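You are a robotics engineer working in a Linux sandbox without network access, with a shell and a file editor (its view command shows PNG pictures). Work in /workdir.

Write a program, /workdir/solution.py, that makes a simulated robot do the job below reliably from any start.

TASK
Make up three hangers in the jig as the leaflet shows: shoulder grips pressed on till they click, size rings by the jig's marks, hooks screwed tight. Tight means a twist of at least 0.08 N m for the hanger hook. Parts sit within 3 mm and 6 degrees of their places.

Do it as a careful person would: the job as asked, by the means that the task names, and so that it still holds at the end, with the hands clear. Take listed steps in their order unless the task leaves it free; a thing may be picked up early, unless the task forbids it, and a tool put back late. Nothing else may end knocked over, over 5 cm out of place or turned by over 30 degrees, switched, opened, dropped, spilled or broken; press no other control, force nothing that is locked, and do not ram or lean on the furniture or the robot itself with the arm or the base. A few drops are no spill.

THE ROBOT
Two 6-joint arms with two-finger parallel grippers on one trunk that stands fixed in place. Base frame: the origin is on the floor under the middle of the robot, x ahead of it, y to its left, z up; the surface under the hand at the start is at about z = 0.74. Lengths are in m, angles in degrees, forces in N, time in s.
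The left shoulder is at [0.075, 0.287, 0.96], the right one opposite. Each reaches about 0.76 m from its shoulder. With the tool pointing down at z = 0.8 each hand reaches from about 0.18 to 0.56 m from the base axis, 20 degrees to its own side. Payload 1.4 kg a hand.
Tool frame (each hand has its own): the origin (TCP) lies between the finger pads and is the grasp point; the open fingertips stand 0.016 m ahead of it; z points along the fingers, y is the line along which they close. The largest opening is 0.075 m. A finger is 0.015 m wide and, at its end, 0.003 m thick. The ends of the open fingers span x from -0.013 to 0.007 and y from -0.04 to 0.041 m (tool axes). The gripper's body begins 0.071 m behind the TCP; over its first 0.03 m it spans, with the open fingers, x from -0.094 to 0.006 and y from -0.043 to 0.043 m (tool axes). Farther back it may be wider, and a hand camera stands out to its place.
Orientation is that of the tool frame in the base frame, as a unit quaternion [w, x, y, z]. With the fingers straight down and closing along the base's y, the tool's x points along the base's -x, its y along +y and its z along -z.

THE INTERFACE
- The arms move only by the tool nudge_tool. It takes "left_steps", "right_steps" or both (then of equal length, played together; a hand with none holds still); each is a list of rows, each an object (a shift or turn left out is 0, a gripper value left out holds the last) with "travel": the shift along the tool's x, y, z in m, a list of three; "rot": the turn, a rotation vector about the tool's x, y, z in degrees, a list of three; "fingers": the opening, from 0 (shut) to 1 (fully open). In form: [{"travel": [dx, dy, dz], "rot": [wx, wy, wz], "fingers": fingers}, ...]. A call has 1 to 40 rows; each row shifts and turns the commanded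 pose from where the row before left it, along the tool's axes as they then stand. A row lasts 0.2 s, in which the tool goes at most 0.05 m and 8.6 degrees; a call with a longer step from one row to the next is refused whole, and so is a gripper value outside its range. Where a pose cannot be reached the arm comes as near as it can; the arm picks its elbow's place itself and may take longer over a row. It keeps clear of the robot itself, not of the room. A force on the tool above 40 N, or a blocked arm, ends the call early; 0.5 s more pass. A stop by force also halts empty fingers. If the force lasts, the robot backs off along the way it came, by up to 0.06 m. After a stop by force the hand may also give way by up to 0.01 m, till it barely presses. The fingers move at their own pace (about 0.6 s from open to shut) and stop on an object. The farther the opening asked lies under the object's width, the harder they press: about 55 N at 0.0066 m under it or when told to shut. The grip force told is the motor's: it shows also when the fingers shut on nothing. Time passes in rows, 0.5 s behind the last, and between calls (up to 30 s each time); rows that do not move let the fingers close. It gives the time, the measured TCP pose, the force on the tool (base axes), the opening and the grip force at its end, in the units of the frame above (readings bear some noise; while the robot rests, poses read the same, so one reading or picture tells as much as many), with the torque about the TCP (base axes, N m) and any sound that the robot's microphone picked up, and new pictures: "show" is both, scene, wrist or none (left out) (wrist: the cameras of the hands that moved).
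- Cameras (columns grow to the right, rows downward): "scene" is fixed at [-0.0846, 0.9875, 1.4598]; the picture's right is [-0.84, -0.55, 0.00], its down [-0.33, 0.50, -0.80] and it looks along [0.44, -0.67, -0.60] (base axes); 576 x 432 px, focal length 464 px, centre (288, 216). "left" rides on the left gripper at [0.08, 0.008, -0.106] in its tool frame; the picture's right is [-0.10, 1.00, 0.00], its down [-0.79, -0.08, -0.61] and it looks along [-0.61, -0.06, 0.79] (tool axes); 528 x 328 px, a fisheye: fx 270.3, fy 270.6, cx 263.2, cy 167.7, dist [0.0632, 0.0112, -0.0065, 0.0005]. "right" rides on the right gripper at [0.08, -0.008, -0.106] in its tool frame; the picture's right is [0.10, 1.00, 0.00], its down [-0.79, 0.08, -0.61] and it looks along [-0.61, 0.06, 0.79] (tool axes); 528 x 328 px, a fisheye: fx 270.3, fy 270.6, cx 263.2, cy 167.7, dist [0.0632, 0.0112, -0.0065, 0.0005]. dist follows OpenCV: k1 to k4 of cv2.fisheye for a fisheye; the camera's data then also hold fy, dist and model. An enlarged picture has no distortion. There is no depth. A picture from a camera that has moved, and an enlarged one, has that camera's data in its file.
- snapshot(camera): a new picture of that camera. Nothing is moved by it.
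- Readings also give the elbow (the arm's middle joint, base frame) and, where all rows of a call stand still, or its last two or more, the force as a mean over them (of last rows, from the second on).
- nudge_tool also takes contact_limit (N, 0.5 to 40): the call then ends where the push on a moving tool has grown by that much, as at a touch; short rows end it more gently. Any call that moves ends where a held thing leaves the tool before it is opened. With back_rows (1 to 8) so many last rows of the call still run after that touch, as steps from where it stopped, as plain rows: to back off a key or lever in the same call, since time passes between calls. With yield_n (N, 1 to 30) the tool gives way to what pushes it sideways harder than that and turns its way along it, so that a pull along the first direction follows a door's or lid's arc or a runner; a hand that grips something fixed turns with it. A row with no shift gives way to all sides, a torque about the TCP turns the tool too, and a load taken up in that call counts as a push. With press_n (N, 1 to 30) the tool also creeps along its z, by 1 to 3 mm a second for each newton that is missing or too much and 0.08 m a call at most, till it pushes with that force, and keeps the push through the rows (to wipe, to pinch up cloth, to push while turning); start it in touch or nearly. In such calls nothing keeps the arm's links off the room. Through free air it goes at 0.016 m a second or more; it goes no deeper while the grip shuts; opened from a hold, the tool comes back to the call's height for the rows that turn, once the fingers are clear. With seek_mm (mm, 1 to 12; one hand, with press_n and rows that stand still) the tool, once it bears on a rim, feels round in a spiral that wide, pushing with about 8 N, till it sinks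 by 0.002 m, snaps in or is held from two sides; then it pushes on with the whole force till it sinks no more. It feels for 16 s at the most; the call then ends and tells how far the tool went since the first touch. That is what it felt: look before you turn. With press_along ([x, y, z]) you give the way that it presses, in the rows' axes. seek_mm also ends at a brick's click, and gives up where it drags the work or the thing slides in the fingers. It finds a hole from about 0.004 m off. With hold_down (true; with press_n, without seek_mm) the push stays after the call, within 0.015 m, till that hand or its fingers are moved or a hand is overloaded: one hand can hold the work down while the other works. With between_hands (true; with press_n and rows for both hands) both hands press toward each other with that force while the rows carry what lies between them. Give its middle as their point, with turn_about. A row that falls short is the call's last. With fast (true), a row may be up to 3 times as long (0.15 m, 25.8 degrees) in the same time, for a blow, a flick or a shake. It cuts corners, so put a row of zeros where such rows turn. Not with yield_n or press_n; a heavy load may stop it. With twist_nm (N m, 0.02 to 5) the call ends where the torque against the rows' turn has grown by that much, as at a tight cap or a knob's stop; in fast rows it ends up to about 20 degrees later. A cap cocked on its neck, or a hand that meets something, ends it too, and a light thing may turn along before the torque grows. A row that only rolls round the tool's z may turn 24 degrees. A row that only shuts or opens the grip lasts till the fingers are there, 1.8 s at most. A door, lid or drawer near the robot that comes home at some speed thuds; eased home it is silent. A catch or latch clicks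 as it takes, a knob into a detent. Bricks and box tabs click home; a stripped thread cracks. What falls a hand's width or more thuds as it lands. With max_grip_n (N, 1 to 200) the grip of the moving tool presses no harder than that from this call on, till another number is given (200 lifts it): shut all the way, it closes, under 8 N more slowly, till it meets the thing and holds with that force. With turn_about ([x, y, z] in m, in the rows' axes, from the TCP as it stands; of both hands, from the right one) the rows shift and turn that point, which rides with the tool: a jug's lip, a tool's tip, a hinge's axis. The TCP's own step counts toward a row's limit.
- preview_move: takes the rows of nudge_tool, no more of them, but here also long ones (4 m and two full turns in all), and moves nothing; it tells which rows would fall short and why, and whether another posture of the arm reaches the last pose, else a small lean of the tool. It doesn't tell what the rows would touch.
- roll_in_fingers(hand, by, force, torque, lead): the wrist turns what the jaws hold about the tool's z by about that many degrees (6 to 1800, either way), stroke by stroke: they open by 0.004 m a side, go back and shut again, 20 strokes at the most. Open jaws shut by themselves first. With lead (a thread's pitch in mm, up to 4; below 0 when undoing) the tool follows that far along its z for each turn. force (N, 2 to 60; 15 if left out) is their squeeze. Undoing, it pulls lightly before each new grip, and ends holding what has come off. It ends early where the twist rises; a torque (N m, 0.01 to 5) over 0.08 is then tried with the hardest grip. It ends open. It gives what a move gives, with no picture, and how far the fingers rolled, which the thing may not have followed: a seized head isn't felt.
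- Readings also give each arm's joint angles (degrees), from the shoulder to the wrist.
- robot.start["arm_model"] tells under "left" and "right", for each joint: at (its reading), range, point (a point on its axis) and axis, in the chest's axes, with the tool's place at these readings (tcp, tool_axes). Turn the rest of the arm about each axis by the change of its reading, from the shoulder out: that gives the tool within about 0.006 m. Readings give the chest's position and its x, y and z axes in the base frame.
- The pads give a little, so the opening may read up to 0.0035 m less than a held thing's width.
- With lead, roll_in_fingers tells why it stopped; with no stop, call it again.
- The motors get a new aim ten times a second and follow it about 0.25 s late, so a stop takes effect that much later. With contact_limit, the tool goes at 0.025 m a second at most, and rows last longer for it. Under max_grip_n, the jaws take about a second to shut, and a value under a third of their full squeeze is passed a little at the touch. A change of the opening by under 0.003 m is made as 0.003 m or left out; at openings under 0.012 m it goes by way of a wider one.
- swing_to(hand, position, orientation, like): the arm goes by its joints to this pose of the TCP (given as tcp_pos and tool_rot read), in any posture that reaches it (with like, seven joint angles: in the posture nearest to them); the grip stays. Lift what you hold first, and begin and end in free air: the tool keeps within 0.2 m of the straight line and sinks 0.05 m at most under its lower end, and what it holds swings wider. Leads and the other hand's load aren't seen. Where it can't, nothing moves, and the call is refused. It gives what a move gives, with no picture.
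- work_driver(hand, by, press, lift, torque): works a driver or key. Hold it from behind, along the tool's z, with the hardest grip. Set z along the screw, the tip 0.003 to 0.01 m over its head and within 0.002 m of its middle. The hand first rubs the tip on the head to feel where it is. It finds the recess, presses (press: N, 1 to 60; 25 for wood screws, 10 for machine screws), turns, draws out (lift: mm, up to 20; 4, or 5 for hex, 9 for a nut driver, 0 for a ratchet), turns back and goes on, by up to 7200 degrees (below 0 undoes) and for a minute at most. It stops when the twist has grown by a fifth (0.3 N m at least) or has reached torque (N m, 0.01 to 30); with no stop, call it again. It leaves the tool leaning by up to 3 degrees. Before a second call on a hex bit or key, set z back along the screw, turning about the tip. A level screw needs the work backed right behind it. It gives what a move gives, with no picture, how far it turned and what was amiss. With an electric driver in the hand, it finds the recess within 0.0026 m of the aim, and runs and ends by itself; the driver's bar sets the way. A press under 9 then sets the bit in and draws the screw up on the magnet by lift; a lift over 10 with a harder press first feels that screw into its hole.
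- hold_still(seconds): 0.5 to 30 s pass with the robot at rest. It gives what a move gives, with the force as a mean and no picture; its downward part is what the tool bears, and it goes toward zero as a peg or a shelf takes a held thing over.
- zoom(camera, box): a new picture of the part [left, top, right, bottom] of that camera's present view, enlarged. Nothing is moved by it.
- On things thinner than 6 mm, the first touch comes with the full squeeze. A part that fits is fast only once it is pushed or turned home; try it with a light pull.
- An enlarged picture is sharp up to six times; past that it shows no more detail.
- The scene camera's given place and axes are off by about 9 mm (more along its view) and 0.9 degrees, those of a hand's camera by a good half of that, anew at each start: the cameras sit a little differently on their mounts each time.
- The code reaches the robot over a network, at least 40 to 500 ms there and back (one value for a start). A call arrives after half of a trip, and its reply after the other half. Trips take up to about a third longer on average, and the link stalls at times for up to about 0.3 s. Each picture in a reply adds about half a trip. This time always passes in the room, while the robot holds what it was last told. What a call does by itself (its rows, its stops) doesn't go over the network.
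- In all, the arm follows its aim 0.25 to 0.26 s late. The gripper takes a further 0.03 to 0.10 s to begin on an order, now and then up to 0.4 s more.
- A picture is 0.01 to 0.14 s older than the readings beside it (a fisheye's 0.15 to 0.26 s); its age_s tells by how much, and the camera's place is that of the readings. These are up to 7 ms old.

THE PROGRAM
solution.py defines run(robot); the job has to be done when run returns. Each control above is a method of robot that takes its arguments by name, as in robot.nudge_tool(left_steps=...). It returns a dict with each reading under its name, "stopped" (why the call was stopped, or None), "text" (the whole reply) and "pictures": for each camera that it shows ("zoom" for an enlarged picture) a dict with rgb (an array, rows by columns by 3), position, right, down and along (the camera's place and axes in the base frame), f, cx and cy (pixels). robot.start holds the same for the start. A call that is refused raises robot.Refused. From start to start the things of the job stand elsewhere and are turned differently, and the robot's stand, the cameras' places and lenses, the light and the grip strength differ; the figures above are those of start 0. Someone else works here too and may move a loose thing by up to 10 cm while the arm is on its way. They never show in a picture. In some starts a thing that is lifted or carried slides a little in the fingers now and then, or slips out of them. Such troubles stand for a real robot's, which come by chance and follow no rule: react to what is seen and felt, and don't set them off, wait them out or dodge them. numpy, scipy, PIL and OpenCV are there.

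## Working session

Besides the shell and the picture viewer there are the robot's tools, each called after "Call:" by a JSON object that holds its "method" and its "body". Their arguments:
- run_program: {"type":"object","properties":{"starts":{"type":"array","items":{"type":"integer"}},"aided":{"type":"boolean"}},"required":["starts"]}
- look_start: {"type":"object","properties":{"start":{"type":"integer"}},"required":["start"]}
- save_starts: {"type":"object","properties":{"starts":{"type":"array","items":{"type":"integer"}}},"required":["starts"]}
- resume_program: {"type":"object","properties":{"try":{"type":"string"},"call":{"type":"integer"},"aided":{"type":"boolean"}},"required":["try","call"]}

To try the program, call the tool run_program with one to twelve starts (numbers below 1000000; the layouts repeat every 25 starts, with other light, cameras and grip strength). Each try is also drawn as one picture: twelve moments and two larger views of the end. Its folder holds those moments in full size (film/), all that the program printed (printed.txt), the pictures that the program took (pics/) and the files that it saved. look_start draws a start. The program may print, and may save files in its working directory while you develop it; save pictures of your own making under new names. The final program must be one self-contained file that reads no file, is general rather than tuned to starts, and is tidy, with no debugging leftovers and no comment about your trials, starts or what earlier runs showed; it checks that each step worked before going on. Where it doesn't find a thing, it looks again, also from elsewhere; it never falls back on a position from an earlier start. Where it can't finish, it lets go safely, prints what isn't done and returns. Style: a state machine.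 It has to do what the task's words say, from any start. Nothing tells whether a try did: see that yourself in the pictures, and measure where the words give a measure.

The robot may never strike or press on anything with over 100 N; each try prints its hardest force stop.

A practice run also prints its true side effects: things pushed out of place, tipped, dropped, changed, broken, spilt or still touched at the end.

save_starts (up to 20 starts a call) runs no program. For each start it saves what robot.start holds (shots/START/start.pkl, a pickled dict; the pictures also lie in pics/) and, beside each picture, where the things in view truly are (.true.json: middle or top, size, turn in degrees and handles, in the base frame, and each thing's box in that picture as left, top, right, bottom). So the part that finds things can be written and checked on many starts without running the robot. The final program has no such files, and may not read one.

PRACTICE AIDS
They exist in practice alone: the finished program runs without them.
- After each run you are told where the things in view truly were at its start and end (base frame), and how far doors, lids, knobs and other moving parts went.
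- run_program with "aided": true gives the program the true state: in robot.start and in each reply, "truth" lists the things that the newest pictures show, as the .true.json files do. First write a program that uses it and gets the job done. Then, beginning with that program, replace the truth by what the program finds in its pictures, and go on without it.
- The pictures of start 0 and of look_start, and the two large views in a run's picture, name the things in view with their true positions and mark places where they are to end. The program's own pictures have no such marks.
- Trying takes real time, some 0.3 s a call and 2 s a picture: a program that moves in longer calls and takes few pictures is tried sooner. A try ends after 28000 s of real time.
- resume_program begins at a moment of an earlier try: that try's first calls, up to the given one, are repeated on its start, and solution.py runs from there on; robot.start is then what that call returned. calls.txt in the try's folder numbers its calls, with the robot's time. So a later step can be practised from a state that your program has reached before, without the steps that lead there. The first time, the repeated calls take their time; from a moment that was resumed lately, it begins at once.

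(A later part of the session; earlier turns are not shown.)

Call:
{"method": "run_program", "body": {"starts": [75,76,78,80,82,83,84,85,86,87,88,95]}}

```text
start 75: the program ran to its end; ended at 2530 s after 1677 calls; force stops 0; side effects: none; picture: runs/045_start75/film.png
truly, at the start (base frame, m): hanger bar middle [0.416, 0.489, 0.746], turned -177.0 degrees; red size ring middle [0.272, -0.26, 0.747], turned -74.0 degrees; hanger bar middle [0.413, 0.645, 0.746], turned 174.0 degrees; green size ring middle [0.3, -0.168, 0.747], turned 92.0 degrees; hanger bar middle [0.411, -0.052, 0.746], turned 3.0 degrees; yellow size ring middle [0.319, -0.21, 0.747], turned -114.0 degrees; hanger hook middle [0.57, -0.222, 0.794], turned -92.0 degrees; shoulder grip middle [0.246, 0.37, 0.748], turned -170.0 degrees; shoulder grip middle [0.263, 0.311, 0.748], turned 101.0 degrees; hanger hook middle [0.5, -0.22, 0.794], turned -92.0 degrees; shoulder grip middle [0.285, 0.253, 0.748], turned -109.0 degrees; shoulder grip middle [0.246, 0.145, 0.748], turned -146.0 degrees; hanger hook middle [0.43, -0.218, 0.794], turned -92.0 degrees; shoulder grip middle [0.312, 0.183, 0.748], turned 148.0 degrees; shoulder grip middle [0.256, 0.071, 0.748], turned -119.0 degrees; hook holder middle [0.5, -0.22, 0.751], turned -92.0 degrees
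truly, at the end (base frame, m): hanger bar middle [0.515, 0.22, 0.819], turned 90.0 degrees; red size ring middle [0.515, 0.22, 0.851], turned -16.0 degrees; hanger bar middle [0.445, 0.221, 0.819], turned 90.0 degrees; green size ring middle [0.445, 0.221, 0.851], turned 80.0 degrees; hanger bar middle [0.375, 0.221, 0.819], turned 90.0 degrees; yellow size ring middle [0.374, 0.22, 0.851], turned -104.0 degrees; hanger hook middle [0.375, 0.22, 0.9], turned -83.0 degrees; shoulder grip middle [0.515, 0.064, 0.789], turned 90.0 degrees; shoulder grip middle [0.374, 0.065, 0.789], turned 90.0 degrees; hanger hook middle [0.515, 0.22, 0.9], turned -88.0 degrees; shoulder grip middle [0.445, 0.377, 0.789], turned -90.0 degrees; shoulder grip middle [0.375, 0.377, 0.789], turned -90.0 degrees; hanger hook middle [0.445, 0.22, 0.9], turned -124.0 degrees; shoulder grip middle [0.445, 0.065, 0.789], turned -90.0 degrees; shoulder grip middle [0.515, 0.376, 0.789], turned 90.0 degrees; scrap tray middle [0.42, -0.62, 0.755], turned -90.0 degrees
PICK: the grip is not where it was
All three hangers are made up.
calls 1677 cpu 333 done 15 MB 155

start 76: the program ran to its end; ended at 3318 s after 2019 calls; force stops 0; side effects: none; picture: runs/045_start76/film.png
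truly, at the start (base frame, m): hanger bar middle [0.6, 0.349, 0.746], turned -178.0 degrees; red size ring middle [0.446, -0.389, 0.747], turned 17.0 degrees; hanger bar middle [0.578, 0.48, 0.746], turned 179.0 degrees; green size ring middle [0.392, -0.306, 0.747], turned 146.0 degrees; hanger bar middle [0.573, -0.203, 0.746], turned -1.0 degrees; yellow size ring middle [0.512, -0.426, 0.747], turned -67.0 degrees; hanger hook middle [0.648, -0.313, 0.794], turned -91.0 degrees; shoulder grip middle [0.385, 0.252, 0.748], turned -84.0 degrees; shoulder grip middle [0.436, 0.238, 0.748], turned 166.0 degrees; hanger hook middle [0.578, -0.312, 0.794], turned -91.0 degrees; shoulder grip middle [0.443, 0.091, 0.748], turned -126.0 degrees; shoulder grip middle [0.376, 0.093, 0.748], turned -49.0 degrees; hanger hook middle [0.508, -0.312, 0.794], turned -91.0 degrees; shoulder grip middle [0.406, 0.028, 0.748], turned 171.0 degrees; shoulder grip middle [0.397, -0.022, 0.748], turned 70.0 degrees; hook holder middle [0.578, -0.312, 0.751], turned -91.0 degrees
truly, at the end (base frame, m): hanger bar middle [0.595, 0.07, 0.819], turned 90.0 degrees; red size ring middle [0.668, 0.07, 0.851], turned 81.0 degrees; hanger bar middle [0.666, 0.07, 0.82], turned 90.0 degrees; green size ring middle [0.596, 0.07, 0.851], turned -113.0 degrees; hanger bar middle [0.525, 0.07, 0.819], turned 90.0 degrees; yellow size ring middle [0.524, 0.071, 0.851], turned -23.0 degrees; hanger hook middle [0.525, 0.07, 0.9], turned -102.0 degrees; shoulder grip middle [0.525, 0.226, 0.789], turned -90.0 degrees; shoulder grip middle [0.595, -0.086, 0.789], turned 91.0 degrees; hanger hook middle [0.67, 0.07, 0.9], turned -103.0 degrees; shoulder grip middle [0.525, -0.086, 0.789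], turned -90.0 degrees; shoulder grip middle [0.665, -0.086, 0.789], turned -90.0 degrees; hanger hook middle [0.595, 0.07, 0.9], turned -137.0 degrees; shoulder grip middle [0.595, 0.226, 0.789], turned -91.0 degrees; shoulder grip middle [0.665, 0.226, 0.789], turned 90.0 degrees
PICK: the grip is not where it was
All three hangers are made up.
calls 2019 cpu 416 done 15 MB 154

start 78: the program ran to its end; ended at 2593 s after 1666 calls; force stops 0; side effects: none; picture: runs/045_start78/film.png
truly, at the start (base frame, m): hanger bar middle [0.418, 0.49, 0.746], turned 180.0 degrees; red size ring middle [0.32, -0.209, 0.747], turned -144.0 degrees; hanger bar middle [0.436, 0.64, 0.746], turned -175.0 degrees; green size ring middle [0.258, -0.267, 0.747], turned -145.0 degrees; hanger bar middle [0.42, -0.065, 0.746], turned -2.0 degrees; yellow size ring middle [0.323, -0.285, 0.747], turned 48.0 degrees; hanger hook middle [0.551, -0.2, 0.794], turned -59.0 degrees; shoulder grip middle [0.291, 0.334, 0.748], turned -32.0 degrees; shoulder grip middle [0.232, 0.361, 0.748], turned 133.0 degrees; hanger hook middle [0.491, -0.236, 0.794], turned -59.0 degrees; shoulder grip middle [0.268, 0.27, 0.748], turned -132.0 degrees; shoulder grip middle [0.219, 0.219, 0.748], turned -158.0 degrees; hanger hook middle [0.431, -0.272, 0.794], turned -59.0 degrees; shoulder grip middle [0.262, 0.116, 0.748], turned -118.0 degrees; shoulder grip middle [0.275, 0.022, 0.748], turned 176.0 degrees; hook holder middle [0.491, -0.236, 0.751], turned -59.0 degrees
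truly, at the end (base frame, m): hanger bar middle [0.515, 0.22, 0.82], turned 90.0 degrees; red size ring middle [0.515, 0.22, 0.851], turned -133.0 degrees; hanger bar middle [0.445, 0.221, 0.82], turned 90.0 degrees; green size ring middle [0.446, 0.221, 0.851], turned -125.0 degrees; hanger bar middle [0.376, 0.221, 0.82], turned 90.0 degrees; yellow size ring middle [0.377, 0.22, 0.851], turned 134.0 degrees; hanger hook middle [0.379, 0.221, 0.9], turned -67.0 degrees; shoulder grip middle [0.515, 0.064, 0.789], turned -89.0 degrees; shoulder grip middle [0.375, 0.377, 0.789], turned 90.0 degrees; hanger hook middle [0.515, 0.22, 0.9], turned -72.0 degrees; shoulder grip middle [0.445, 0.065, 0.789], turned 91.0 degrees; shoulder grip middle [0.375, 0.065, 0.789], turned 90.0 degrees; hanger hook middle [0.447, 0.22, 0.9], turned -88.0 degrees; shoulder grip middle [0.445, 0.377, 0.789], turned 89.0 degrees; shoulder grip middle [0.515, 0.376, 0.789], turned -90.0 degrees
All three hangers are made up.
calls 1666 cpu 325 done 15 MB 154

start 80: the program ran to its end; ended at 3166 s after 1976 calls; force stops 0; side effects: none; picture: runs/045_start80/film.png
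truly, at the start (base frame, m): hanger bar middle [0.525, 0.504, 0.746], turned 180.0 degrees; red size ring middle [0.476, -0.183, 0.747], turned -20.0 degrees; hanger bar middle [0.555, 0.649, 0.746], turned -168.0 degrees; green size ring middle [0.415, -0.252, 0.747], turned -163.0 degrees; hanger bar middle [0.516, -0.088, 0.746], turned 2.0 degrees; yellow size ring middle [0.371, -0.173, 0.747], turned -92.0 degrees; hanger hook middle [0.689, -0.187, 0.794], turned -87.0 degrees; shoulder grip middle [0.389, 0.298, 0.748], turned 141.0 degrees; shoulder grip middle [0.406, 0.396, 0.748], turned 169.0 degrees; hanger hook middle [0.62, -0.19, 0.794], turned -87.0 degrees; shoulder grip middle [0.34, 0.367, 0.748], turned -114.0 degrees; shoulder grip middle [0.362, 0.196, 0.748], turned 20.0 degrees; hanger hook middle [0.55, -0.193, 0.794], turned -87.0 degrees; shoulder grip middle [0.397, 0.141, 0.748], turned 129.0 degrees; shoulder grip middle [0.33, 0.088, 0.748], turned 88.0 degrees; scrap tray middle [0.52, -0.62, 0.755], turned -90.0 degrees
truly, at the end (base frame, m): hanger bar middle [0.475, 0.22, 0.819], turned 90.0 degrees; red size ring middle [0.615, 0.22, 0.851], turned 4.0 degrees; hanger bar middle [0.545, 0.22, 0.819], turned 90.0 degrees; green size ring middle [0.545, 0.221, 0.851], turned -103.0 degrees; hanger bar middle [0.615, 0.22, 0.82], turned 90.0 degrees; yellow size ring middle [0.475, 0.221, 0.851], turned -91.0 degrees; hanger hook middle [0.545, 0.22, 0.9], turned -67.0 degrees; shoulder grip middle [0.544, 0.064, 0.789], turned 90.0 degrees; shoulder grip middle [0.476, 0.376, 0.789], turned -90.0 degrees; hanger hook middle [0.475, 0.221, 0.9], turned 47.0 degrees; shoulder grip middle [0.474, 0.064, 0.789], turned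 -91.0 degrees; shoulder grip middle [0.546, 0.376, 0.789], turned 90.0 degrees; hanger hook middle [0.615, 0.22, 0.9], turned -152.0 degrees; shoulder grip middle [0.614, 0.064, 0.789], turned 89.0 degrees; shoulder grip middle [0.616, 0.376, 0.789], turned 90.0 degrees
PICK: the grip is not where it was
PICK: the fingers did not get the hook
All three hangers are made up.
calls 1976 cpu 339 done 15 MB 152

start 82: the program ran to its end; ended at 2967 s after 1776 calls; force stops 0; side effects: none; picture: runs/045_start82/film.png
truly, at the start (base frame, m): hanger bar middle [0.425, 0.654, 0.746], turned 180.0 degrees; red size ring middle [0.313, -0.017, 0.747], turned -133.0 degrees; hanger bar middle [0.437, 0.78, 0.746], turned -179.0 degrees; green size ring middle [0.318, -0.103, 0.747], turned 131.0 degrees; hanger bar middle [0.416, 0.092, 0.746], turned 1.0 degrees; yellow size ring middle [0.388, -0.08, 0.747], turned -159.0 degrees; hanger hook middle [0.604, -0.016, 0.794], turned -90.0 degrees; shoulder grip middle [0.271, 0.477, 0.748], turned -1.0 degrees; shoulder grip middle [0.268, 0.542, 0.748], turned 107.0 degrees; hanger hook middle [0.534, -0.016, 0.794], turned -90.0 degrees; shoulder grip middle [0.295, 0.323, 0.748], turned -152.0 degrees; shoulder grip middle [0.229, 0.402, 0.748], turned 126.0 degrees; hanger hook middle [0.464, -0.015, 0.794], turned -90.0 degrees; shoulder grip middle [0.291, 0.39, 0.748], turned -139.0 degrees; shoulder grip middle [0.281, 0.249, 0.748], turned -81.0 degrees; scrap tray middle [0.42, -0.47, 0.755], turned -90.0 degrees
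truly, at the end (base frame, m): hanger bar middle [0.445, 0.369, 0.819], turned 90.0 degrees; red size ring middle [0.515, 0.37, 0.851], turned -149.0 degrees; hanger bar middle [0.375, 0.371, 0.819], turned 90.0 degrees; green size ring middle [0.445, 0.369, 0.851], turned -177.0 degrees; hanger bar middle [0.515, 0.37, 0.819], turned 90.0 degrees; yellow size ring middle [0.375, 0.37, 0.851], turned -170.0 degrees; hanger hook middle [0.375, 0.37, 0.9], turned -106.0 degrees; shoulder grip middle [0.514, 0.214, 0.789], turned -90.0 degrees; shoulder grip middle [0.516, 0.526, 0.789], turned 90.0 degrees; hanger hook middle [0.445, 0.369, 0.9], turned -90.0 degrees; shoulder grip middle [0.375, 0.215, 0.789], turned 90.0 degrees; shoulder grip middle [0.445, 0.213, 0.789], turned 90.0 degrees; hanger hook middle [0.515, 0.37, 0.9], turned -74.0 degrees; shoulder grip middle [0.376, 0.527, 0.789], turned -90.0 degrees; shoulder grip middle [0.446, 0.525, 0.789], turned 90.0 degrees; scrap tray middle [0.42, -0.47, 0.755], turned -90.0 degrees
PICK: the bar slipped out of the fingers
All three hangers are made up.
calls 1776 cpu 337 done 15 MB 154

start 83: the program ran to its end; ended at 2867 s after 1806 calls; force stops 0; side effects: none; picture: runs/045_start83/film.png
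truly, at the start (base frame, m): hanger bar middle [0.407, 0.599, 0.746], turned 179.0 degrees; red size ring middle [0.41, -0.143, 0.747], turned 110.0 degrees; hanger bar middle [0.525, 0.738, 0.746], turned -178.0 degrees; green size ring middle [0.287, -0.092, 0.747], turned 145.0 degrees; hanger bar middle [0.427, 0.001, 0.746], turned 2.0 degrees; yellow size ring middle [0.468, -0.201, 0.747], turned 37.0 degrees; shoulder grip middle [0.262, 0.5, 0.748], turned 55.0 degrees; shoulder grip middle [0.258, 0.393, 0.748], turned -146.0 degrees; hanger hook middle [0.596, -0.113, 0.794], turned -95.0 degrees; shoulder grip middle [0.258, 0.319, 0.748], turned 76.0 degrees; shoulder grip middle [0.312, 0.321, 0.748], turned 103.0 degrees; hanger hook middle [0.527, -0.106, 0.794], turned -95.0 degrees; shoulder grip middle [0.272, 0.221, 0.748], turned -61.0 degrees; shoulder grip middle [0.253, 0.11, 0.748], turned 81.0 degrees; scrap tray middle [0.42, -0.52, 0.755], turned -90.0 degrees
truly, at the end (base frame, m): hanger bar middle [0.515, 0.32, 0.819], turned 90.0 degrees; red size ring middle [0.515, 0.32, 0.851], turned 107.0 degrees; hanger bar middle [0.375, 0.321, 0.819], turned 90.0 degrees; green size ring middle [0.444, 0.319, 0.851], turned -152.0 degrees; hanger bar middle [0.444, 0.319, 0.82], turned 90.0 degrees; yellow size ring middle [0.375, 0.32, 0.851], turned 117.0 degrees; hanger hook middle [0.375, 0.32, 0.9], turned -52.0 degrees; shoulder grip middle [0.516, 0.476, 0.789], turned 90.0 degrees; shoulder grip middle [0.376, 0.477, 0.789], turned -90.0 degrees; hanger hook middle [0.441, 0.319, 0.9], turned -105.0 degrees; shoulder grip middle [0.374, 0.165, 0.789], turned -90.0 degrees; shoulder grip middle [0.445, 0.163, 0.789], turned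 91.0 degrees; hanger hook middle [0.515, 0.32, 0.9], turned -92.0 degrees; shoulder grip middle [0.446, 0.475, 0.789], turned 90.0 degrees; shoulder grip middle [0.514, 0.164, 0.789], turned 90.0 degrees; scrap tray middle [0.42, -0.52, 0.755], turned -90.0 degrees
PICK: the grip is not where it was
All three hangers are made up.
calls 1806 cpu 388 done 15 MB 154

start 84: the program ran to its end; ended at 3805 s after 2083 calls; force stops 0; side effects: none; picture: runs/045_start84/film.png
truly, at the start (base frame, m): hanger bar middle [0.557, 0.44, 0.746], turned 178.0 degrees; red size ring middle [0.392, -0.223, 0.747], turned -18.0 degrees; hanger bar middle [0.595, 0.58, 0.746], turned 178.0 degrees; green size ring middle [0.459, -0.339, 0.747], turned -161.0 degrees; hanger bar middle [0.573, -0.11, 0.746], turned 0.0 degrees; yellow size ring middle [0.559, -0.188, 0.747], turned -166.0 degrees; hanger hook middle [0.636, -0.241, 0.794], turned -88.0 degrees; shoulder grip middle [0.442, 0.282, 0.748], turned 28.0 degrees; shoulder grip middle [0.395, 0.197, 0.748], turned -147.0 degrees; hanger hook middle [0.566, -0.244, 0.794], turned -88.0 degrees; shoulder grip middle [0.469, 0.204, 0.748], turned 70.0 degrees; shoulder grip middle [0.442, 0.114, 0.748], turned 35.0 degrees; hanger hook middle [0.496, -0.246, 0.794], turned -88.0 degrees; shoulder grip middle [0.397, 0.062, 0.748], turned 11.0 degrees; shoulder grip middle [0.432, 0.0, 0.748], turned 172.0 degrees; scrap tray middle [0.57, -0.67, 0.755], turned -90.0 degrees
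truly, at the end (base frame, m): hanger bar middle [0.665, 0.169, 0.819], turned 90.0 degrees; red size ring middle [0.665, 0.168, 0.851], turned -19.0 degrees; hanger bar middle [0.595, 0.17, 0.819], turned 90.0 degrees; green size ring middle [0.595, 0.169, 0.851], turned -95.0 degrees; hanger bar middle [0.525, 0.17, 0.82], turned 90.0 degrees; yellow size ring middle [0.524, 0.171, 0.851], turned -165.0 degrees; hanger hook middle [0.524, 0.171, 0.9], turned 45.0 degrees; shoulder grip middle [0.525, 0.014, 0.789], turned 90.0 degrees; shoulder grip middle [0.526, 0.326, 0.789], turned -90.0 degrees; hanger hook middle [0.595, 0.17, 0.9], turned -88.0 degrees; shoulder grip middle [0.665, 0.013, 0.789], turned 90.0 degrees; shoulder grip middle [0.666, 0.325, 0.789], turned 90.0 degrees; hanger hook middle [0.665, 0.169, 0.9], turned 178.0 degrees; shoulder grip middle [0.595, 0.014, 0.789], turned 90.0 degrees; shoulder grip middle [0.596, 0.326, 0.789], turned -90.0 degrees
DELIVER: the bar slipped out of the fingers
PICK: the ring is not where it was
PICK: the fingers did not get the hook
All three hangers are made up.
calls 2083 cpu 350 done 15 MB 155

start 85: the program ran to its end; ended at 2719 s after 1862 calls; force stops 0; side effects: none; picture: runs/045_start85/film.png
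truly, at the start (base frame, m): hanger bar middle [0.51, 0.496, 0.746], turned -179.0 degrees; red size ring middle [0.352, -0.194, 0.747], turned 49.0 degrees; hanger bar middle [0.488, 0.65, 0.746], turned -179.0 degrees; green size ring middle [0.312, -0.338, 0.747], turned 101.0 degrees; hanger bar middle [0.47, -0.068, 0.746], turned -1.0 degrees; yellow size ring middle [0.423, -0.221, 0.747], turned -4.0 degrees; hanger hook middle [0.655, -0.169, 0.794], turned -61.0 degrees; shoulder grip middle [0.337, 0.379, 0.748], turned -36.0 degrees; shoulder grip middle [0.34, 0.328, 0.748], turned -84.0 degrees; hanger hook middle [0.594, -0.203, 0.794], turned -61.0 degrees; shoulder grip middle [0.293, 0.224, 0.748], turned 87.0 degrees; shoulder grip middle [0.351, 0.271, 0.748], turned 113.0 degrees; hanger hook middle [0.533, -0.236, 0.794], turned -61.0 degrees; shoulder grip middle [0.35, 0.133, 0.748], turned -117.0 degrees; shoulder grip middle [0.305, 0.047, 0.748], turned -111.0 degrees; hook holder middle [0.594, -0.202, 0.751], turned -61.0 degrees
truly, at the end (base frame, m): hanger bar middle [0.495, 0.22, 0.82], turned 90.0 degrees; red size ring middle [0.565, 0.221, 0.851], turned 110.0 degrees; hanger bar middle [0.565, 0.22, 0.819], turned 90.0 degrees; green size ring middle [0.495, 0.22, 0.851], turned 95.0 degrees; hanger bar middle [0.425, 0.219, 0.819], turned 90.0 degrees; yellow size ring middle [0.425, 0.22, 0.851], turned 39.0 degrees; hanger hook middle [0.425, 0.219, 0.9], turned -75.0 degrees; shoulder grip middle [0.496, 0.376, 0.789], turned -90.0 degrees; shoulder grip middle [0.494, 0.064, 0.789], turned -90.0 degrees; hanger hook middle [0.565, 0.22, 0.9], turned -55.0 degrees; shoulder grip middle [0.426, 0.375, 0.789], turned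 90.0 degrees; shoulder grip middle [0.424, 0.063, 0.789], turned 90.0 degrees; hanger hook middle [0.495, 0.22, 0.9], turned -87.0 degrees; shoulder grip middle [0.564, 0.064, 0.789], turned -90.0 degrees; shoulder grip middle [0.565, 0.376, 0.789], turned -90.0 degrees
DELIVER: the bar slipped out of the fingers
All three hangers are made up.
calls 1862 cpu 404 done 15 MB 154

start 86: the program ran to its end; ended at 2651 s after 1778 calls; force stops 0; side effects: none; picture: runs/045_start86/film.png
truly, at the start (base frame, m): hanger bar middle [0.52, 0.502, 0.746], turned -180.0 degrees; red size ring middle [0.376, -0.139, 0.747], turned 168.0 degrees; hanger bar middle [0.512, 0.651, 0.746], turned 174.0 degrees; green size ring middle [0.371, -0.188, 0.747], turned 152.0 degrees; hanger bar middle [0.462, -0.048, 0.746], turned 1.0 degrees; yellow size ring middle [0.456, -0.196, 0.747], turned 89.0 degrees; hanger hook middle [0.715, -0.17, 0.794], turned -70.0 degrees; shoulder grip middle [0.309, 0.349, 0.748], turned -80.0 degrees; shoulder grip middle [0.357, 0.293, 0.748], turned 19.0 degrees; hanger hook middle [0.65, -0.195, 0.794], turned -70.0 degrees; shoulder grip middle [0.313, 0.209, 0.748], turned -12.0 degrees; shoulder grip middle [0.368, 0.191, 0.748], turned -135.0 degrees; hanger hook middle [0.584, -0.219, 0.794], turned -70.0 degrees; shoulder grip middle [0.366, 0.106, 0.748], turned 0.0 degrees; shoulder grip middle [0.3, 0.055, 0.748], turned -164.0 degrees; scrap tray middle [0.47, -0.62, 0.755], turned -90.0 degrees
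truly, at the end (base frame, m): hanger bar middle [0.495, 0.219, 0.819], turned 90.0 degrees; red size ring middle [0.565, 0.22, 0.851], turned 167.0 degrees; hanger bar middle [0.565, 0.219, 0.819], turned 90.0 degrees; green size ring middle [0.495, 0.219, 0.851], turned 163.0 degrees; hanger bar middle [0.425, 0.22, 0.819], turned 90.0 degrees; yellow size ring middle [0.425, 0.221, 0.851], turned 85.0 degrees; hanger hook middle [0.425, 0.22, 0.9], turned -26.0 degrees; shoulder grip middle [0.496, 0.375, 0.789], turned -90.0 degrees; shoulder grip middle [0.494, 0.063, 0.789], turned -90.0 degrees; hanger hook middle [0.565, 0.219, 0.9], turned -63.0 degrees; shoulder grip middle [0.564, 0.063, 0.789], turned 90.0 degrees; shoulder grip middle [0.424, 0.064, 0.789], turned 90.0 degrees; hanger hook middle [0.495, 0.219, 0.9], turned -89.0 degrees; shoulder grip middle [0.426, 0.376, 0.789], turned 89.0 degrees; shoulder grip middle [0.566, 0.375, 0.789], turned -90.0 degrees
DELIVER: the grip slipped out of the fingers
All three hangers are made up.
calls 1778 cpu 383 done 15 MB 154

start 87: the program ran to its end; ended at 2536 s after 1672 calls; force stops 0; side effects: none; picture: runs/045_start87/film.png
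truly, at the start (base frame, m): hanger bar middle [0.475, 0.654, 0.746], turned 180.0 degrees; red size ring middle [0.451, -0.19, 0.747], turned 135.0 degrees; hanger bar middle [0.521, 0.786, 0.746], turned 170.0 degrees; green size ring middle [0.303, -0.023, 0.747], turned 118.0 degrees; hanger bar middle [0.475, 0.085, 0.746], turned 0.0 degrees; yellow size ring middle [0.438, -0.125, 0.747], turned -56.0 degrees; hanger hook middle [0.6, -0.019, 0.794], turned -90.0 degrees; shoulder grip middle [0.298, 0.573, 0.748], turned -154.0 degrees; shoulder grip middle [0.341, 0.475, 0.748], turned 168.0 degrees; hanger hook middle [0.53, -0.019, 0.794], turned -90.0 degrees; shoulder grip middle [0.286, 0.387, 0.748], turned -13.0 degrees; shoulder grip middle [0.35, 0.363, 0.748], turned 104.0 degrees; hanger hook middle [0.46, -0.02, 0.794], turned -90.0 degrees; shoulder grip middle [0.296, 0.317, 0.748], turned 71.0 degrees; shoulder grip middle [0.303, 0.193, 0.748], turned -11.0 degrees; scrap tray middle [0.47, -0.47, 0.755], turned -90.0 degrees
truly, at the end (base frame, m): hanger bar middle [0.495, 0.37, 0.819], turned 90.0 degrees; red size ring middle [0.565, 0.371, 0.851], turned 160.0 degrees; hanger bar middle [0.425, 0.371, 0.82], turned 90.0 degrees; green size ring middle [0.495, 0.371, 0.851], turned -153.0 degrees; hanger bar middle [0.565, 0.37, 0.819], turned 90.0 degrees; yellow size ring middle [0.425, 0.37, 0.851], turned -43.0 degrees; hanger hook middle [0.426, 0.37, 0.9], turned -59.0 degrees; shoulder grip middle [0.564, 0.214, 0.789], turned 90.0 degrees; shoulder grip middle [0.566, 0.526, 0.789], turned 90.0 degrees; hanger hook middle [0.495, 0.37, 0.9], turned -71.0 degrees; shoulder grip middle [0.495, 0.214, 0.789], turned -90.0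 degrees; shoulder grip middle [0.425, 0.215, 0.789], turned -89.0 degrees; hanger hook middle [0.565, 0.37, 0.9], turned -73.0 degrees; shoulder grip middle [0.425, 0.527, 0.789], turned 90.0 degrees; shoulder grip middle [0.495, 0.526, 0.789], turned 90.0 degrees
PICK: the ring is not where it was
All three hangers are made up.
calls 1672 cpu 351 done 15 MB 155

start 88: the program ran to its end; ended at 2995 s after 1864 calls; force stops 0; side effects: none; picture: runs/045_start88/film.png
truly, at the start (base frame, m): hanger bar middle [0.525, 0.504, 0.746], turned 180.0 degrees; red size ring middle [0.369, -0.19, 0.747], turned 152.0 degrees; hanger bar middle [0.616, 0.613, 0.746], turned -179.0 degrees; green size ring middle [0.431, -0.234, 0.747], turned 121.0 degrees; hanger bar middle [0.501, -0.051, 0.746], turned -1.0 degrees; yellow size ring middle [0.48, -0.157, 0.747], turned -17.0 degrees; hanger hook middle [0.626, -0.234, 0.794], turned -99.0 degrees; shoulder grip middle [0.378, 0.317, 0.748], turned -30.0 degrees; shoulder grip middle [0.35, 0.389, 0.748], turned 12.0 degrees; hanger hook middle [0.557, -0.222, 0.794], turned -99.0 degrees; shoulder grip middle [0.397, 0.203, 0.748], turned -76.0 degrees; shoulder grip middle [0.347, 0.214, 0.748], turned 66.0 degrees; hanger hook middle [0.488, -0.211, 0.794], turned -99.0 degrees; shoulder grip middle [0.373, 0.136, 0.748], turned -88.0 degrees; shoulder grip middle [0.335, 0.038, 0.748], turned 117.0 degrees; scrap tray middle [0.52, -0.62, 0.755], turned -90.0 degrees
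truly, at the end (base frame, m): hanger bar middle [0.616, 0.22, 0.82], turned 90.0 degrees; red size ring middle [0.618, 0.22, 0.851], turned 153.0 degrees; hanger bar middle [0.546, 0.22, 0.82], turned 90.0 degrees; green size ring middle [0.547, 0.22, 0.851], turned 148.0 degrees; hanger bar middle [0.476, 0.22, 0.82], turned 90.0 degrees; yellow size ring middle [0.476, 0.221, 0.851], turned -10.0 degrees; hanger hook middle [0.549, 0.22, 0.9], turned -71.0 degrees; shoulder grip middle [0.545, 0.064, 0.789], turned -91.0 degrees; shoulder grip middle [0.475, 0.376, 0.789], turned 90.0 degrees; hanger hook middle [0.478, 0.22, 0.9], turned -89.0 degrees; shoulder grip middle [0.615, 0.064, 0.789], turned -90.0 degrees; shoulder grip middle [0.475, 0.064, 0.789], turned 90.0 degrees; hanger hook middle [0.619, 0.22, 0.9], turned -84.0 degrees; shoulder grip middle [0.615, 0.376, 0.789], turned -90.0 degrees; shoulder grip middle [0.545, 0.376, 0.789], turned 90.0 degrees
DELIVER: the bar is not to be seen at its spot
All three hangers are made up.
calls 1864 cpu 315 done 15 MB 155

start 95: the program ran to its end; ended at 2795 s after 1749 calls; force stops 0; side effects: none; picture: runs/045_start95/film.png
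truly, at the start (base frame, m): hanger bar middle [0.471, 0.497, 0.746], turned 179.0 degrees; red size ring middle [0.396, -0.193, 0.747], turned -6.0 degrees; hanger bar middle [0.548, 0.647, 0.746], turned 173.0 degrees; green size ring middle [0.402, -0.134, 0.747], turned 152.0 degrees; hanger bar middle [0.532, -0.052, 0.746], turned -1.0 degrees; yellow size ring middle [0.348, -0.253, 0.747], turned -175.0 degrees; hanger hook middle [0.639, -0.205, 0.794], turned -79.0 degrees; shoulder grip middle [0.307, 0.351, 0.748], turned -128.0 degrees; shoulder grip middle [0.363, 0.355, 0.748], turned -173.0 degrees; hanger hook middle [0.57, -0.218, 0.794], turned -79.0 degrees; shoulder grip middle [0.296, 0.264, 0.748], turned -115.0 degrees; shoulder grip middle [0.333, 0.2, 0.748], turned -44.0 degrees; hanger hook middle [0.501, -0.231, 0.794], turned -79.0 degrees; shoulder grip middle [0.342, 0.131, 0.748], turned 4.0 degrees; shoulder grip middle [0.288, 0.138, 0.748], turned 3.0 degrees; hook holder middle [0.57, -0.218, 0.751], turned -79.0 degrees
truly, at the end (base frame, m): hanger bar middle [0.565, 0.22, 0.819], turned 90.0 degrees; red size ring middle [0.564, 0.22, 0.851], turned 1.0 degrees; hanger bar middle [0.495, 0.22, 0.819], turned 90.0 degrees; green size ring middle [0.495, 0.221, 0.851], turned 148.0 degrees; hanger bar middle [0.425, 0.221, 0.819], turned 90.0 degrees; yellow size ring middle [0.425, 0.221, 0.851], turned -156.0 degrees; hanger hook middle [0.425, 0.22, 0.9], turned -86.0 degrees; shoulder grip middle [0.494, 0.064, 0.789], turned -90.0 degrees; shoulder grip middle [0.424, 0.065, 0.789], turned 90.0 degrees; hanger hook middle [0.565, 0.22, 0.9], turned -65.0 degrees; shoulder grip middle [0.426, 0.376, 0.789], turned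 -90.0 degrees; shoulder grip middle [0.565, 0.376, 0.789], turned -90.0 degrees; hanger hook middle [0.495, 0.22, 0.9], turned -90.0 degrees; shoulder grip middle [0.565, 0.064, 0.789], turned 90.0 degrees; shoulder grip middle [0.496, 0.376, 0.789], turned 90.0 degrees
DELIVER: the grip is not to be seen at its spot
All three hangers are made up.
calls 1749 cpu 363 done 15 MB 155
```

```bash
cd /workdir && cp -r src src_v6; for s in 80 84 88 95; do echo "== $s"; grep -n -B9 -A4 '!!' runs/045_start$s/log.txt | grep -v 'All three' | cut -c1-170 | awk '/fingers did not|not to be seen/{f=1} {a[NR]=$0} END{for(i=1;i<=NR;i++) if(a[i]~/fingers did not|not to be seen/) for(j=i-9;j<=i+4;j++) print a[j]}'; done
```

```text
== 80
785-  o522 c1373 l bar 0.98/139/0.97/5 | -0.1 0.8 -0.4 0.1 -0.6 -0.4
786-  o523 c1373 l hook 0.87/245/0.94/3 | 0.1 0.1 -0.4 -0.3 0.5 33.9
787-  depth 0.1 0.1 0.4 0.1 0.5 32.0
788-CHOOSE call 1373 cpu 268 [the hook of the middle hanger] 
789-PICK call 1373 cpu 269 [the hook of the middle hanger] hook at 0.634 -0.189 right w48 final tilt 63>63
790-  o524 c1379 r hook 0.87/184/0.97/0 | 1.1 0.7 -0.2 0.1 -0.1 0.9
791-  o525 c1382 r hook 0.90/229/0.99/1 | -0.6 1.0 -0.3 0.0 0.1 -1.5
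792-  o526 c1385 r hook 0.91/226/0.99/2 | 0.1 0.7 -0.6 -0.6 1.2 0.1
793-  gap 2.9 off 0.2 -0.7 -1.2 0.1 0.1 -0.1 q 6 41 114 -42 82 23
794:!! PICK: the fingers did not get the hook
795-RECOVER call 1389 cpu 270 [the hook of the middle hanger] 
796-CHOOSE call 1394 cpu 270 [the hook of the middle hanger] 
797-SURVEY call 1394 cpu 270 [the hook of the middle hanger] 
798-  o527 c1397 r jig 0.91/700/0.76/1 | -0.8 -0.2 0.1 -0.0 -0.0 0.1
== 84
840-  o540 c1470 l bar 0.98/97/0.94/1 | 0.8 -0.4 -0.2 0.0 -0.6 -0.0
841-  o541 c1470 l hook 0.88/256/0.97/2 | -0.4 0.0 -0.0 -0.6 0.1 24.4
842-  depth -0.4 0.0 0.9 -0.4 0.1 -2.3
843-CHOOSE call 1470 cpu 283 [the hook of the middle hanger] 
844-PICK call 1470 cpu 284 [the hook of the middle hanger] hook at 0.626 -0.240 right w48 final tilt 63>63
845-  o542 c1476 r hook 0.86/150/0.96/2 | -1.2 0.7 -1.4 0.1 0.1 1.1
846-  o543 c1479 r hook 0.80/204/0.98/1 | -0.0 0.5 -0.0 -0.3 0.5 -1.4
847-  o544 c1482 r hook 0.72/197/0.99/0 | 0.1 -0.2 -0.2 -0.3 0.0 -0.5
848-  gap 3.5 off -0.2 -0.0 -0.1 0.4 0.1 -0.1 q -1 42 111 -40 74 20
849:!! PICK: the fingers did not get the hook
850-RECOVER call 1488 cpu 286 [the hook of the middle hanger] 
851-CHOOSE call 1493 cpu 286 [the hook of the middle hanger] 
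852-SURVEY call 1493 cpu 286 [the hook of the middle hanger] 
853-  o545 c1498 r jig 0.92/700/0.61/1 | -0.6 -0.1 0.6 0.0 -0.1 0.1
== 88
210-  miss 3.35 -0.06 -0.00 0.11 -1.91 -0.49 q 15 2 143 -29 102 11
211-  lined 4 0.14 -0.91 -0.00 -0.13 -0.04 -0.17
212-  o168 c381 l jig 0.91/512/0.90/0 | 0.1 -0.1 0.1 -0.0 0.0 -0.0
213-  o169 c382 r jig 0.89/700/0.95/1 | 0.0 0.1 0.4 0.0 -0.0 0.0
214-  o170,171 c382 l bar* 0.92/653/0.90/0 | -0.9 -0.1 -0.1 -0.1 0.7 0.4
215-  miss 1.00 -0.75 -0.00 -0.01 -0.75 -0.61 q 15 3 145 -33 102 11
216-  o172 c387 l jig 0.91/448/0.84/3 | -0.2 0.1 -0.9 -0.1 0.1 0.1
217-  o173 c388 r jig 0.79/700/0.54/3 | 0.1 0.3 0.5 0.0 -0.0 0.0
218-  o174,175 c388 l bar* 0.55/596/0.57/28 BAD | -10.5 -0.6 0.6 0.7 0.9 0.1
219:!! DELIVER: the bar is not to be seen at its spot
220-RECOVER call 388 cpu 94 [the bar of the near hanger] 
221-  o176 c392 l bar* 0.90/250/0.80/12 | -12.3 -0.2 0.8 -0.1 5.4 -0.4
222-CHOOSE call 396 cpu 95 [the bar of the near hanger] 
223-DELIVER call 396 cpu 95 [the bar of the near hanger] 
== 95
283-  miss 4.62 1.56 -0.00 0.20 -0.99 0.37 q -9 51 66 44 87 -9
284-  lined 9 0.15 0.37 -0.00 -0.18 -0.09 -0.14
285-  o236 c422 l bar 0.95/77/0.99/3 | 0.5 -1.3 0.3 0.0 -0.2 -0.2
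286-  o237 c423 r bar 0.86/114/0.83/10 | -0.3 0.9 1.0 0.1 1.1 -0.2
287-  o238,239 c423 l grip* 0.88/350/0.79/0 | 0.1 -0.0 -0.0 -0.1 -0.1 -0.1
288-  miss 0.02 -0.09 -0.00 -0.02 -0.01 -0.04 q -9 51 66 43 87 -9
289-  o240 c426 l bar 0.98/72/0.95/2 | -0.0 -1.1 0.1 -0.0 -0.4 -0.2
290-  o241 c427 r bar 0.87/97/0.86/19 | -0.7 1.3 1.3 0.2 1.9 0.3
291-  o242,243 c427 l grip* 0.59/270/0.82/1 BAD | 1.5 0.1 -1.3 -0.1 -0.2 0.4
292:!! DELIVER: the grip is not to be seen at its spot
293-RECOVER call 427 cpu 120 [the left grip of the far hanger] 
294-  o244 c431 l grip* 0.97/150/0.73/0 | -0.4 0.1 0.4 0.1 0.5 0.1
295-CHOOSE call 435 cpu 120 [the left grip of the far hanger] 
296-DELIVER call 435 cpu 120 [the left grip of the far hanger] 
```

```bash
cd /workdir && for s in 82 84 85 86; do echo "== $s"; grep -n -B7 -A12 'slipped' runs/045_start$s/log.txt | cut -c1-170 | head -21; done
```

```text
== 82
182-PICK call 225 cpu 76 [the bar of the middle hanger] bar at 0.373 0.152 left w5 final tilt 26>64
183-  o155 c229 l bar 0.91/295/0.74/1 | 0.7 1.1 0.7 0.0 0.3 0.1
184-  o156 c232 l bar 0.92/296/0.75/1 | 0.2 0.2 0.3 0.1 0.3 0.1
185-  o157 c235 l bar 0.96/291/0.83/0 | 0.1 0.5 0.0 0.0 0.3 0.0
186-  gap 3.4 off 0.8 0.3 -0.4 -0.2 0.3 0.1 q 51 63 70 64 111 -54
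187-  TEXT 246 stopped in row 6 (left hand): the held thing left the tool; the commanded pose is now the measured one | q 51 63 70 64 111 -54
188-  STOPPED stopped in row 6 (left hand): the held thing left the tool; the commanded pose is now the measured one call 246 F -0.2 -0.1 -1.8
189:!! PICK: the bar slipped out of the fingers
190-RECOVER call 246 cpu 77 [the bar of the middle hanger] 
191-CHOOSE call 252 cpu 77 [the bar of the middle hanger] 
192-SURVEY call 252 cpu 77 [the bar of the middle hanger] 
193-  o158 c255 l jig 0.84/700/0.91/1 | 0.1 -0.4 -0.6 -0.1 -0.0 -0.0
194-  o159 c257 l bar 0.95/523/0.89/1 | 3.2 -1.1 0.1 0.3 0.2 0.5
195-CHOOSE call 257 cpu 79 [the bar of the middle hanger] 
196-PICK call 257 cpu 80 [the bar of the middle hanger] bar at 0.377 0.158 left w5 final tilt 26>64
197-  o160 c261 l bar 0.90/296/0.74/1 | -1.2 0.4 0.5 0.0 0.3 0.2
198-  o161 c264 l bar 0.91/297/0.77/0 | -0.1 -0.1 0.3 0.0 0.2 -0.1
199-  o162 c267 l bar 0.94/292/0.80/0 | 0.0 -0.2 0.1 0.0 0.2 0.1
200-  gap 3.4 off 1.0 -1.1 -0.5 0.7 -0.0 0.1 q 50 62 70 64 110 -54
201-  o163 c279 l bar* 0.98/237/0.91/2 | 0.4 0.1 -1.1 -1.8 -0.2 -0.1
== 84
126-  o103 c188 l bar 0.97/313/0.89/0 | -0.3 -0.3 -0.2 -0.1 0.0 -0.1
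127-  o104 c191 l bar 0.96/297/0.87/1 | 0.8 0.3 -0.1 -0.2 0.2 0.0
128-  gap 25.7 off -0.3 0.5 -0.6 0.4 -0.1 -0.2 q -31 53 83 4 85 -9
129-  o105 c200 l bar* 0.95/212/0.99/3 | 1.6 0.0 -0.3 0.0 0.6 0.2
130-DELIVER call 200 cpu 55 [the bar of the middle hanger] 
131-  TEXT 201 stopped in row 6 (left hand): the held thing left the tool; the commanded pose is now the measured one | q -31 50 83 9 85 -9
132-  STOPPED stopped in row 6 (left hand): the held thing left the tool; the commanded pose is now the measured one call 201 F -0.5 0.2 -0.9
133:!! DELIVER: the bar slipped out of the fingers
134-RECOVER call 201 cpu 55 [the bar of the middle hanger] 
135-CHOOSE call 207 cpu 55 [the bar of the middle hanger] 
136-SURVEY call 207 cpu 55 [the bar of the middle hanger] 
137-  o106 c210 l jig 0.82/700/0.93/1 | -0.6 0.7 -0.5 0.1 -0.0 -0.1
138-  o107 c212 l bar 0.91/475/0.95/1 | 4.1 1.5 -0.2 -0.1 -0.1 -1.3
139-CHOOSE call 212 cpu 57 [the bar of the middle hanger] 
140-PICK call 212 cpu 60 [the bar of the middle hanger] bar at 0.566 0.511 left w26 relay tilt 18>18
141-  o108 c216 l bar 0.96/245/0.88/0 | -0.7 1.4 0.1 0.0 -0.0 0.0
142-  o109 c219 l bar 0.94/246/0.91/0 | 0.1 0.2 -0.2 -0.1 -0.2 -0.0
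143-  o110 c222 l bar 0.94/242/0.92/0 | 0.5 0.4 0.1 0.1 -0.1 0.0
144-  gap 26.0 off 0.7 -0.5 0.4 -0.3 0.2 0.2 q -29 61 62 35 89 -9
145-  o111 c234 l bar* 0.97/158/0.90/1 | -0.4 -0.6 0.3 0.1 0.1 0.1
--
== 85
194-  o160 c283 r bar 0.90/369/0.74/4 | 0.4 -0.7 0.5 -0.8 -0.3 -0.4
195-  o161 c286 r bar 0.94/347/0.75/3 | 0.8 0.3 -0.7 -0.3 -0.5 0.4
196-  gap 3.3 off 1.2 -1.6 -1.3 0.4 0.0 -0.1 q 13 50 92 34 71 106
197-  o162 c301 r bar* 0.98/273/0.87/3 | -0.3 0.5 -3.0 -3.0 -0.1 0.3
198-DELIVER call 301 cpu 89 [the bar of the near hanger] 
199-  TEXT 302 stopped in row 5 (right hand): the held thing left the tool; the commanded pose is now the measured one | q 13 46 92 40 71 106
200-  STOPPED stopped in row 5 (right hand): the held thing left the tool; the commanded pose is now the measured one call 302 F 0.3 0.6 -2.2
201:!! DELIVER: the bar slipped out of the fingers
202-RECOVER call 302 cpu 89 [the bar of the near hanger] 
203-CHOOSE call 308 cpu 89 [the bar of the near hanger] 
204-SURVEY call 308 cpu 89 [the bar of the near hanger] 
205-  o163 c311 r jig 0.89/700/0.95/1 | -0.4 0.5 0.2 0.0 0.1 0.0
206-  o164 c313 r bar 0.92/608/0.93/2 | 1.3 1.2 0.0 -0.6 0.1 -0.1
207-CHOOSE call 313 cpu 91 [the bar of the near hanger] 
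208-PICK call 313 cpu 91 [the bar of the near hanger] bar at 0.428 -0.023 right w5 final tilt 20>70
209-  o165 c317 r bar 0.94/375/0.74/2 | -0.1 0.6 0.9 -0.5 0.0 -0.1
210-  o166 c320 r bar 0.92/365/0.74/2 | 0.2 -0.4 0.4 -0.6 -0.0 -0.0
211-  o167 c323 r bar 0.92/347/0.74/2 | -0.5 0.2 0.1 -0.6 0.0 0.1
212-  gap 3.3 off 0.1 0.4 -0.5 -0.3 0.1 0.3 q 12 49 94 34 71 104
213-  o168 c332 r bar* 0.98/274/0.84/2 | -0.3 -0.1 -2.7 -2.6 -0.8 0.2
== 86
432-  o339 c638 l grip 0.91/163/0.98/2 | 0.7 -0.3 -0.6 0.1 -0.4 -0.0
433-  o340 c641 l grip 0.90/172/0.98/1 | 0.4 -0.3 -0.5 0.2 -0.2 -0.1
434-  gap 19.8 off -0.2 0.5 0.4 -0.6 -0.1 0.1 q 35 30 128 19 104 -106
435-  o341 c649 l grip* 0.92/101/0.86/0 | 0.1 0.1 0.1 0.3 -0.4 -0.3
436-DELIVER call 649 cpu 182 [the left grip of the near hanger] 
437-  TEXT 650 stopped in row 10 (left hand): the held thing left the tool; the commanded pose is now the measured one | q 35 24 127 27 105 -106
438-  STOPPED stopped in row 10 (left hand): the held thing left the tool; the commanded pose is now the measured one call 650 F -2.1 1.0 -1.0
439:!! DELIVER: the grip slipped out of the fingers
440-RECOVER call 650 cpu 182 [the left grip of the near hanger] 
441-CHOOSE call 656 cpu 182 [the left grip of the near hanger] 
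442-SURVEY call 656 cpu 182 [the left grip of the near hanger] 
443-  o342 c659 l jig 0.83/700/0.69/3 | -0.7 -0.1 0.0 0.1 0.1 -0.2
444-  o343 c661 l grip 0.34/220/0.87/0 BAD | 0.2 -0.4 -0.1 0.1 -0.2 2.5
445-  o344 c661 l grip 0.23/232/0.69/1 BAD | 0.6 -2.3 -0.2 -0.2 0.1 3.7
446-  o345 c661 l grip 0.58/244/0.89/2 BAD | 1.4 0.6 0.0 -0.6 0.1 -3.9
447-  o346 c661 l grip 0.19/229/0.67/3 BAD | -3.7 0.2 0.0 -0.7 -0.0 -0.6
448-  o347 c661 l grip 0.28/236/0.80/0 BAD | 0.5 -1.3 -0.1 0.2 -0.0 -4.2
449-  o348 c661 l grip 0.16/223/0.53/1 BAD | 0.7 -0.7 -0.3 0.1 -0.1 -3.6
450-  o349 c661 l grip 0.20/220/0.67/2 BAD | -6.5 -3.4 0.0 0.1 -0.0 -1.1
451-  o350 c661 l grip 0.15/245/0.49/2 BAD | 6.7 -1.4 -0.1 -0.0 -0.1 -0.8
```

```bash
cd /workdir && cat dev/xslip.py; sed -n 60,78p src/c_parts.py; sed -n 88,135p src/c_parts.py; grep -A22 'did not get' runs/045_start80/log.txt | cut -c1-150 | tail -18
```

```text
# dev only: lets one part go during a carry, to practise recoveries
SLIP_KINDS=('hook','hook','hook','ring','grip','bar')
_call0=Arm._call
def _slipping(self,rows,**options):
    if 'slip' not in DBG:
        r=np.random.default_rng(int(abs(self.robot.start['left_tcp_pos'][0])*1e4+abs(self.robot.start['right_tcp_pos'][1])*1e7))
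        DBG['slip']=[SLIP_KINDS[r.integers(len(SLIP_KINDS))],int(r.integers(3)),r.uniform(0.05,0.9)]; DBG['carried']=[]
        log('SLIP plan',DBG['slip'])
    kind,nth,part=DBG['slip']
    if self.load is not None and self.load.kind==kind and len(rows)>9 and self.load not in DBG['carried'] and self.load.middle[2]>TABLE+0.02:
        DBG['carried'].append(self.load)
        if len(DBG['carried'])==nth+1:
            k=max(1,int(part*len(rows))); gap=self.gap
            rows=[dict(r) for r in rows[:k+1]]; rows[k]['fingers']=min(1,(gap+0.012)/FULL_GAP)
            reply=self.robot.nudge_tool(**{self.hand+'_steps':rows+[{},{},{'fingers':0.0},{},{},{},{}]})
            reply['stopped']='the held thing left the tool'
            print('SLIP',kind,'at',fmt(forward(np.delete(reply[self.hand+'_joint angles'],2),self.hand)[:3,3],3),reply.get('heard'))
            self.read(reply)
    return _call0(self,rows,**options)
Arm._call=_slipping


def make_hook():
    """Origin: middle of the ferrule's mouth; the loop lies in the x-z plane and is open toward +x."""
    turns = np.linspace(236, -15, 15) * DEG
    wire = np.vstack([[(0, 0, 18.5), (0, 0, 32)], np.c_[22 * np.cos(turns), 0 * turns, 59.8 + 22 * np.sin(turns)]])
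    edges = rim(6.42, 0) + rim(6.42, 14) + path_edges(np.linspace((0, 0, 0), (0, 0, 14), 25), 6.42)
    rods = [rounded(np.array([a, b]) * MM, 1.2) for a, b in zip(wire[:-2:2], wire[2::2])]
    return Shape([np.vstack([extrude(disc(6.42), 2, 0, 14), extrude(disc(2.2), 2, 14, 18.5)])] + rods,
                 edges + path_edges(wire, 1.7), 1.5 * MM)


def make_holder():
    """Origin: middle of the underside; the pegs stand along x."""
    plate = block(-94.7, 94.7, -21.75, 21.75, 0, 11.6)
    return Shape([plate], prism_edges(plate))


JIG, BAR, GRIP, RING, HOOK, HOLDER = make_jig(), make_bar(), make_grip(), make_ring(), make_hook(), make_holder()
         3: prism_shape(block(-40, 40, -42, 42, -20, 105))}


def camera_mount(hand):
    s = SIDE[hand]
    along = unit([-0.609, -0.0597 * s, 0.791])
    down = unit(np.cross(along, [-0.0975 * s, 0.9952, 0]))
    pose = shift(0.08, 0.008 * s, -0.106)
    pose[:3, :3] = np.c_[np.cross(down, along), down, along]
    return pose


def finger_points(points, side, gap):
    return (np.array(points, float) + [0, gap / MM / 2, 0]) * [1, side, 1]


def finger_outline(gap):
    """The edges of both fingers that their own camera sees against the room."""
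    inner = [(6.7, 0, 15.4), (-2.4, 0, 15.2), (-11.8, -0.1, 7.5), (-19.1, -0.1, -2.2), (-39.3, 0.5, -30.6)]
    outer = [(6.7, 2.6, 15.4), (7.3, 7.05, -12.1), (7.6, 13.4, -28.2), (8.1, 22.9, -52.6)]
    core = [(6.5, 0.2, 15), (-2.2, 0.2, 15), (-17.5, 0.2, -2), (6.7, 0.2, -2), (6.5, 2.3, 15), (7, 6.7, -12)]
    edges = [edge for side in (-1, 1) for path in (inner, outer, [(6.7, 0.7, 16.1), (6.7, 2, 16.1)])
             for edge in path_edges(finger_points(path, side, gap))]
    return Shape([finger_points(core, side, gap) * MM for side in (-1, 1)], edges, MM)


@functools.lru_cache(maxsize=None)
def hand_shape(gap_mm, with_camera=True):
    """Fingers, body and camera, for what they hide and what they may hit."""
    tip = [(6.7, 0, 16), (-2.4, 0, 16), (6.7, 2.6, 16), (-2.4, 2.6, 16), (-11.8, 0, 7.5), (-11.8, 3.5, 7.5),
           (7.3, 0, -12), (7.3, 7, -12), (-26.5, 0, -12), (-26.5, 5, -12)]
    root = tip[6:] + [(8.3, 2, -71), (8.1, 24, -52), (8.3, 27, -71), (-39.3, 0.5, -30.6), (-88, 2, -53),
                      (-88, 2, -71), (-88, 24, -71), (-88, 20, -53)]
    solids = [finger_points(points, side, gap_mm * MM) * MM for side in (-1, 1) for points in (tip, root)]
    rail = max(46, gap_mm / 2 + 25)
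    solids += [block(-94, 9, -rail, rail, -96, -64), extrude(disc(33, 8) - [44, 0], 2, -200, -96)]
    camera = extrude([(91, -97.5), (108, -119.5), (86, -137), (69, -114.5)], 1, -22, 22)
    solids += [camera, extrude([(80, -112), (90, -133), (-15, -150), (-15, -122)], 1, -16, 16)] * with_camera
    return Shape(solids, [(corners[a], corners[b], 0.0) for corners in solids
                          for a, b in {tuple(sorted(pair)) for face in ConvexHull(corners).simplices
                                       for pair in itertools.combinations(face, 2)}], 6 * MM)
  o528 c1399 r holder 0.90/286/0.86/4 | 3.4 2.3 -0.9 0.6 -0.0 1.0
  o529 c1402 r holder 0.94/364/0.67/0 | -0.1 -0.1 -0.2 -0.1 0.1 -0.0
  o530 c1403 r hook 0.21/223/0.17/4 BAD | 1.7 -3.4 -0.0 0.5 0.2 -0.4
  o531 c1403 r hook 0.22/252/0.04/4 BAD | 1.5 -3.4 -0.0 1.4 0.3 0.9
  o532 c1403 r hook 0.21/250/0.03/11 BAD | -3.8 -5.3 -0.5 -1.1 0.0 2.5
  o533 c1403 r hook 0.25/258/0.06/11 BAD | -3.3 -5.0 -0.7 0.3 -1.6 -5.0
  o534 c1403 r hook 0.21/259/0.24/8 BAD | 4.0 -2.7 0.3 0.4 2.6 -0.3
  o535 c1403 r hook 0.21/257/0.03/4 BAD | 2.2 -3.3 -0.2 0.6 -1.2 1.4
  o536 c1403 r hook 0.19/274/0.01/7 BAD | 2.3 -3.4 0.3 -0.2 -2.6 -2.3
  o537 c1403 r hook 0.20/276/0.01/5 BAD | 1.6 -3.5 0.4 0.8 -1.3 -0.3
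  o538 c1404 r hook 0.87/157/0.76/0 | 0.6 0.5 0.2 0.2 -0.1 -1.6
  o539 c1404 r hook 0.51/245/0.57/0 BAD | 0.5 0.5 0.2 -0.2 0.3 -6.2
  o540 c1404 r hook 0.50/250/0.55/1 BAD | 0.6 0.5 0.1 -0.3 0.2 15.1
  o541 c1404 r hook 0.51/242/0.57/0 BAD | 0.7 0.5 0.1 0.1 -0.5 6.3
  o542 c1404 r hook 0.86/175/0.83/0 | 0.8 0.6 0.1 0.4 -0.5 -1.9
  o543 c1404 r hook 0.56/249/0.65/0 | 0.5 0.5 0.2 0.0 0.1 -6.5
  o544 c1404 r hook 0.47/252/0.55/0 BAD | 0.5 0.5 0.2 0.0 -0.1 0.9
  o545 c1404 r hook 0.48/228/0.55/2 BAD | 1.2 0.6 -0.0 0.2 -1.9 8.8
```

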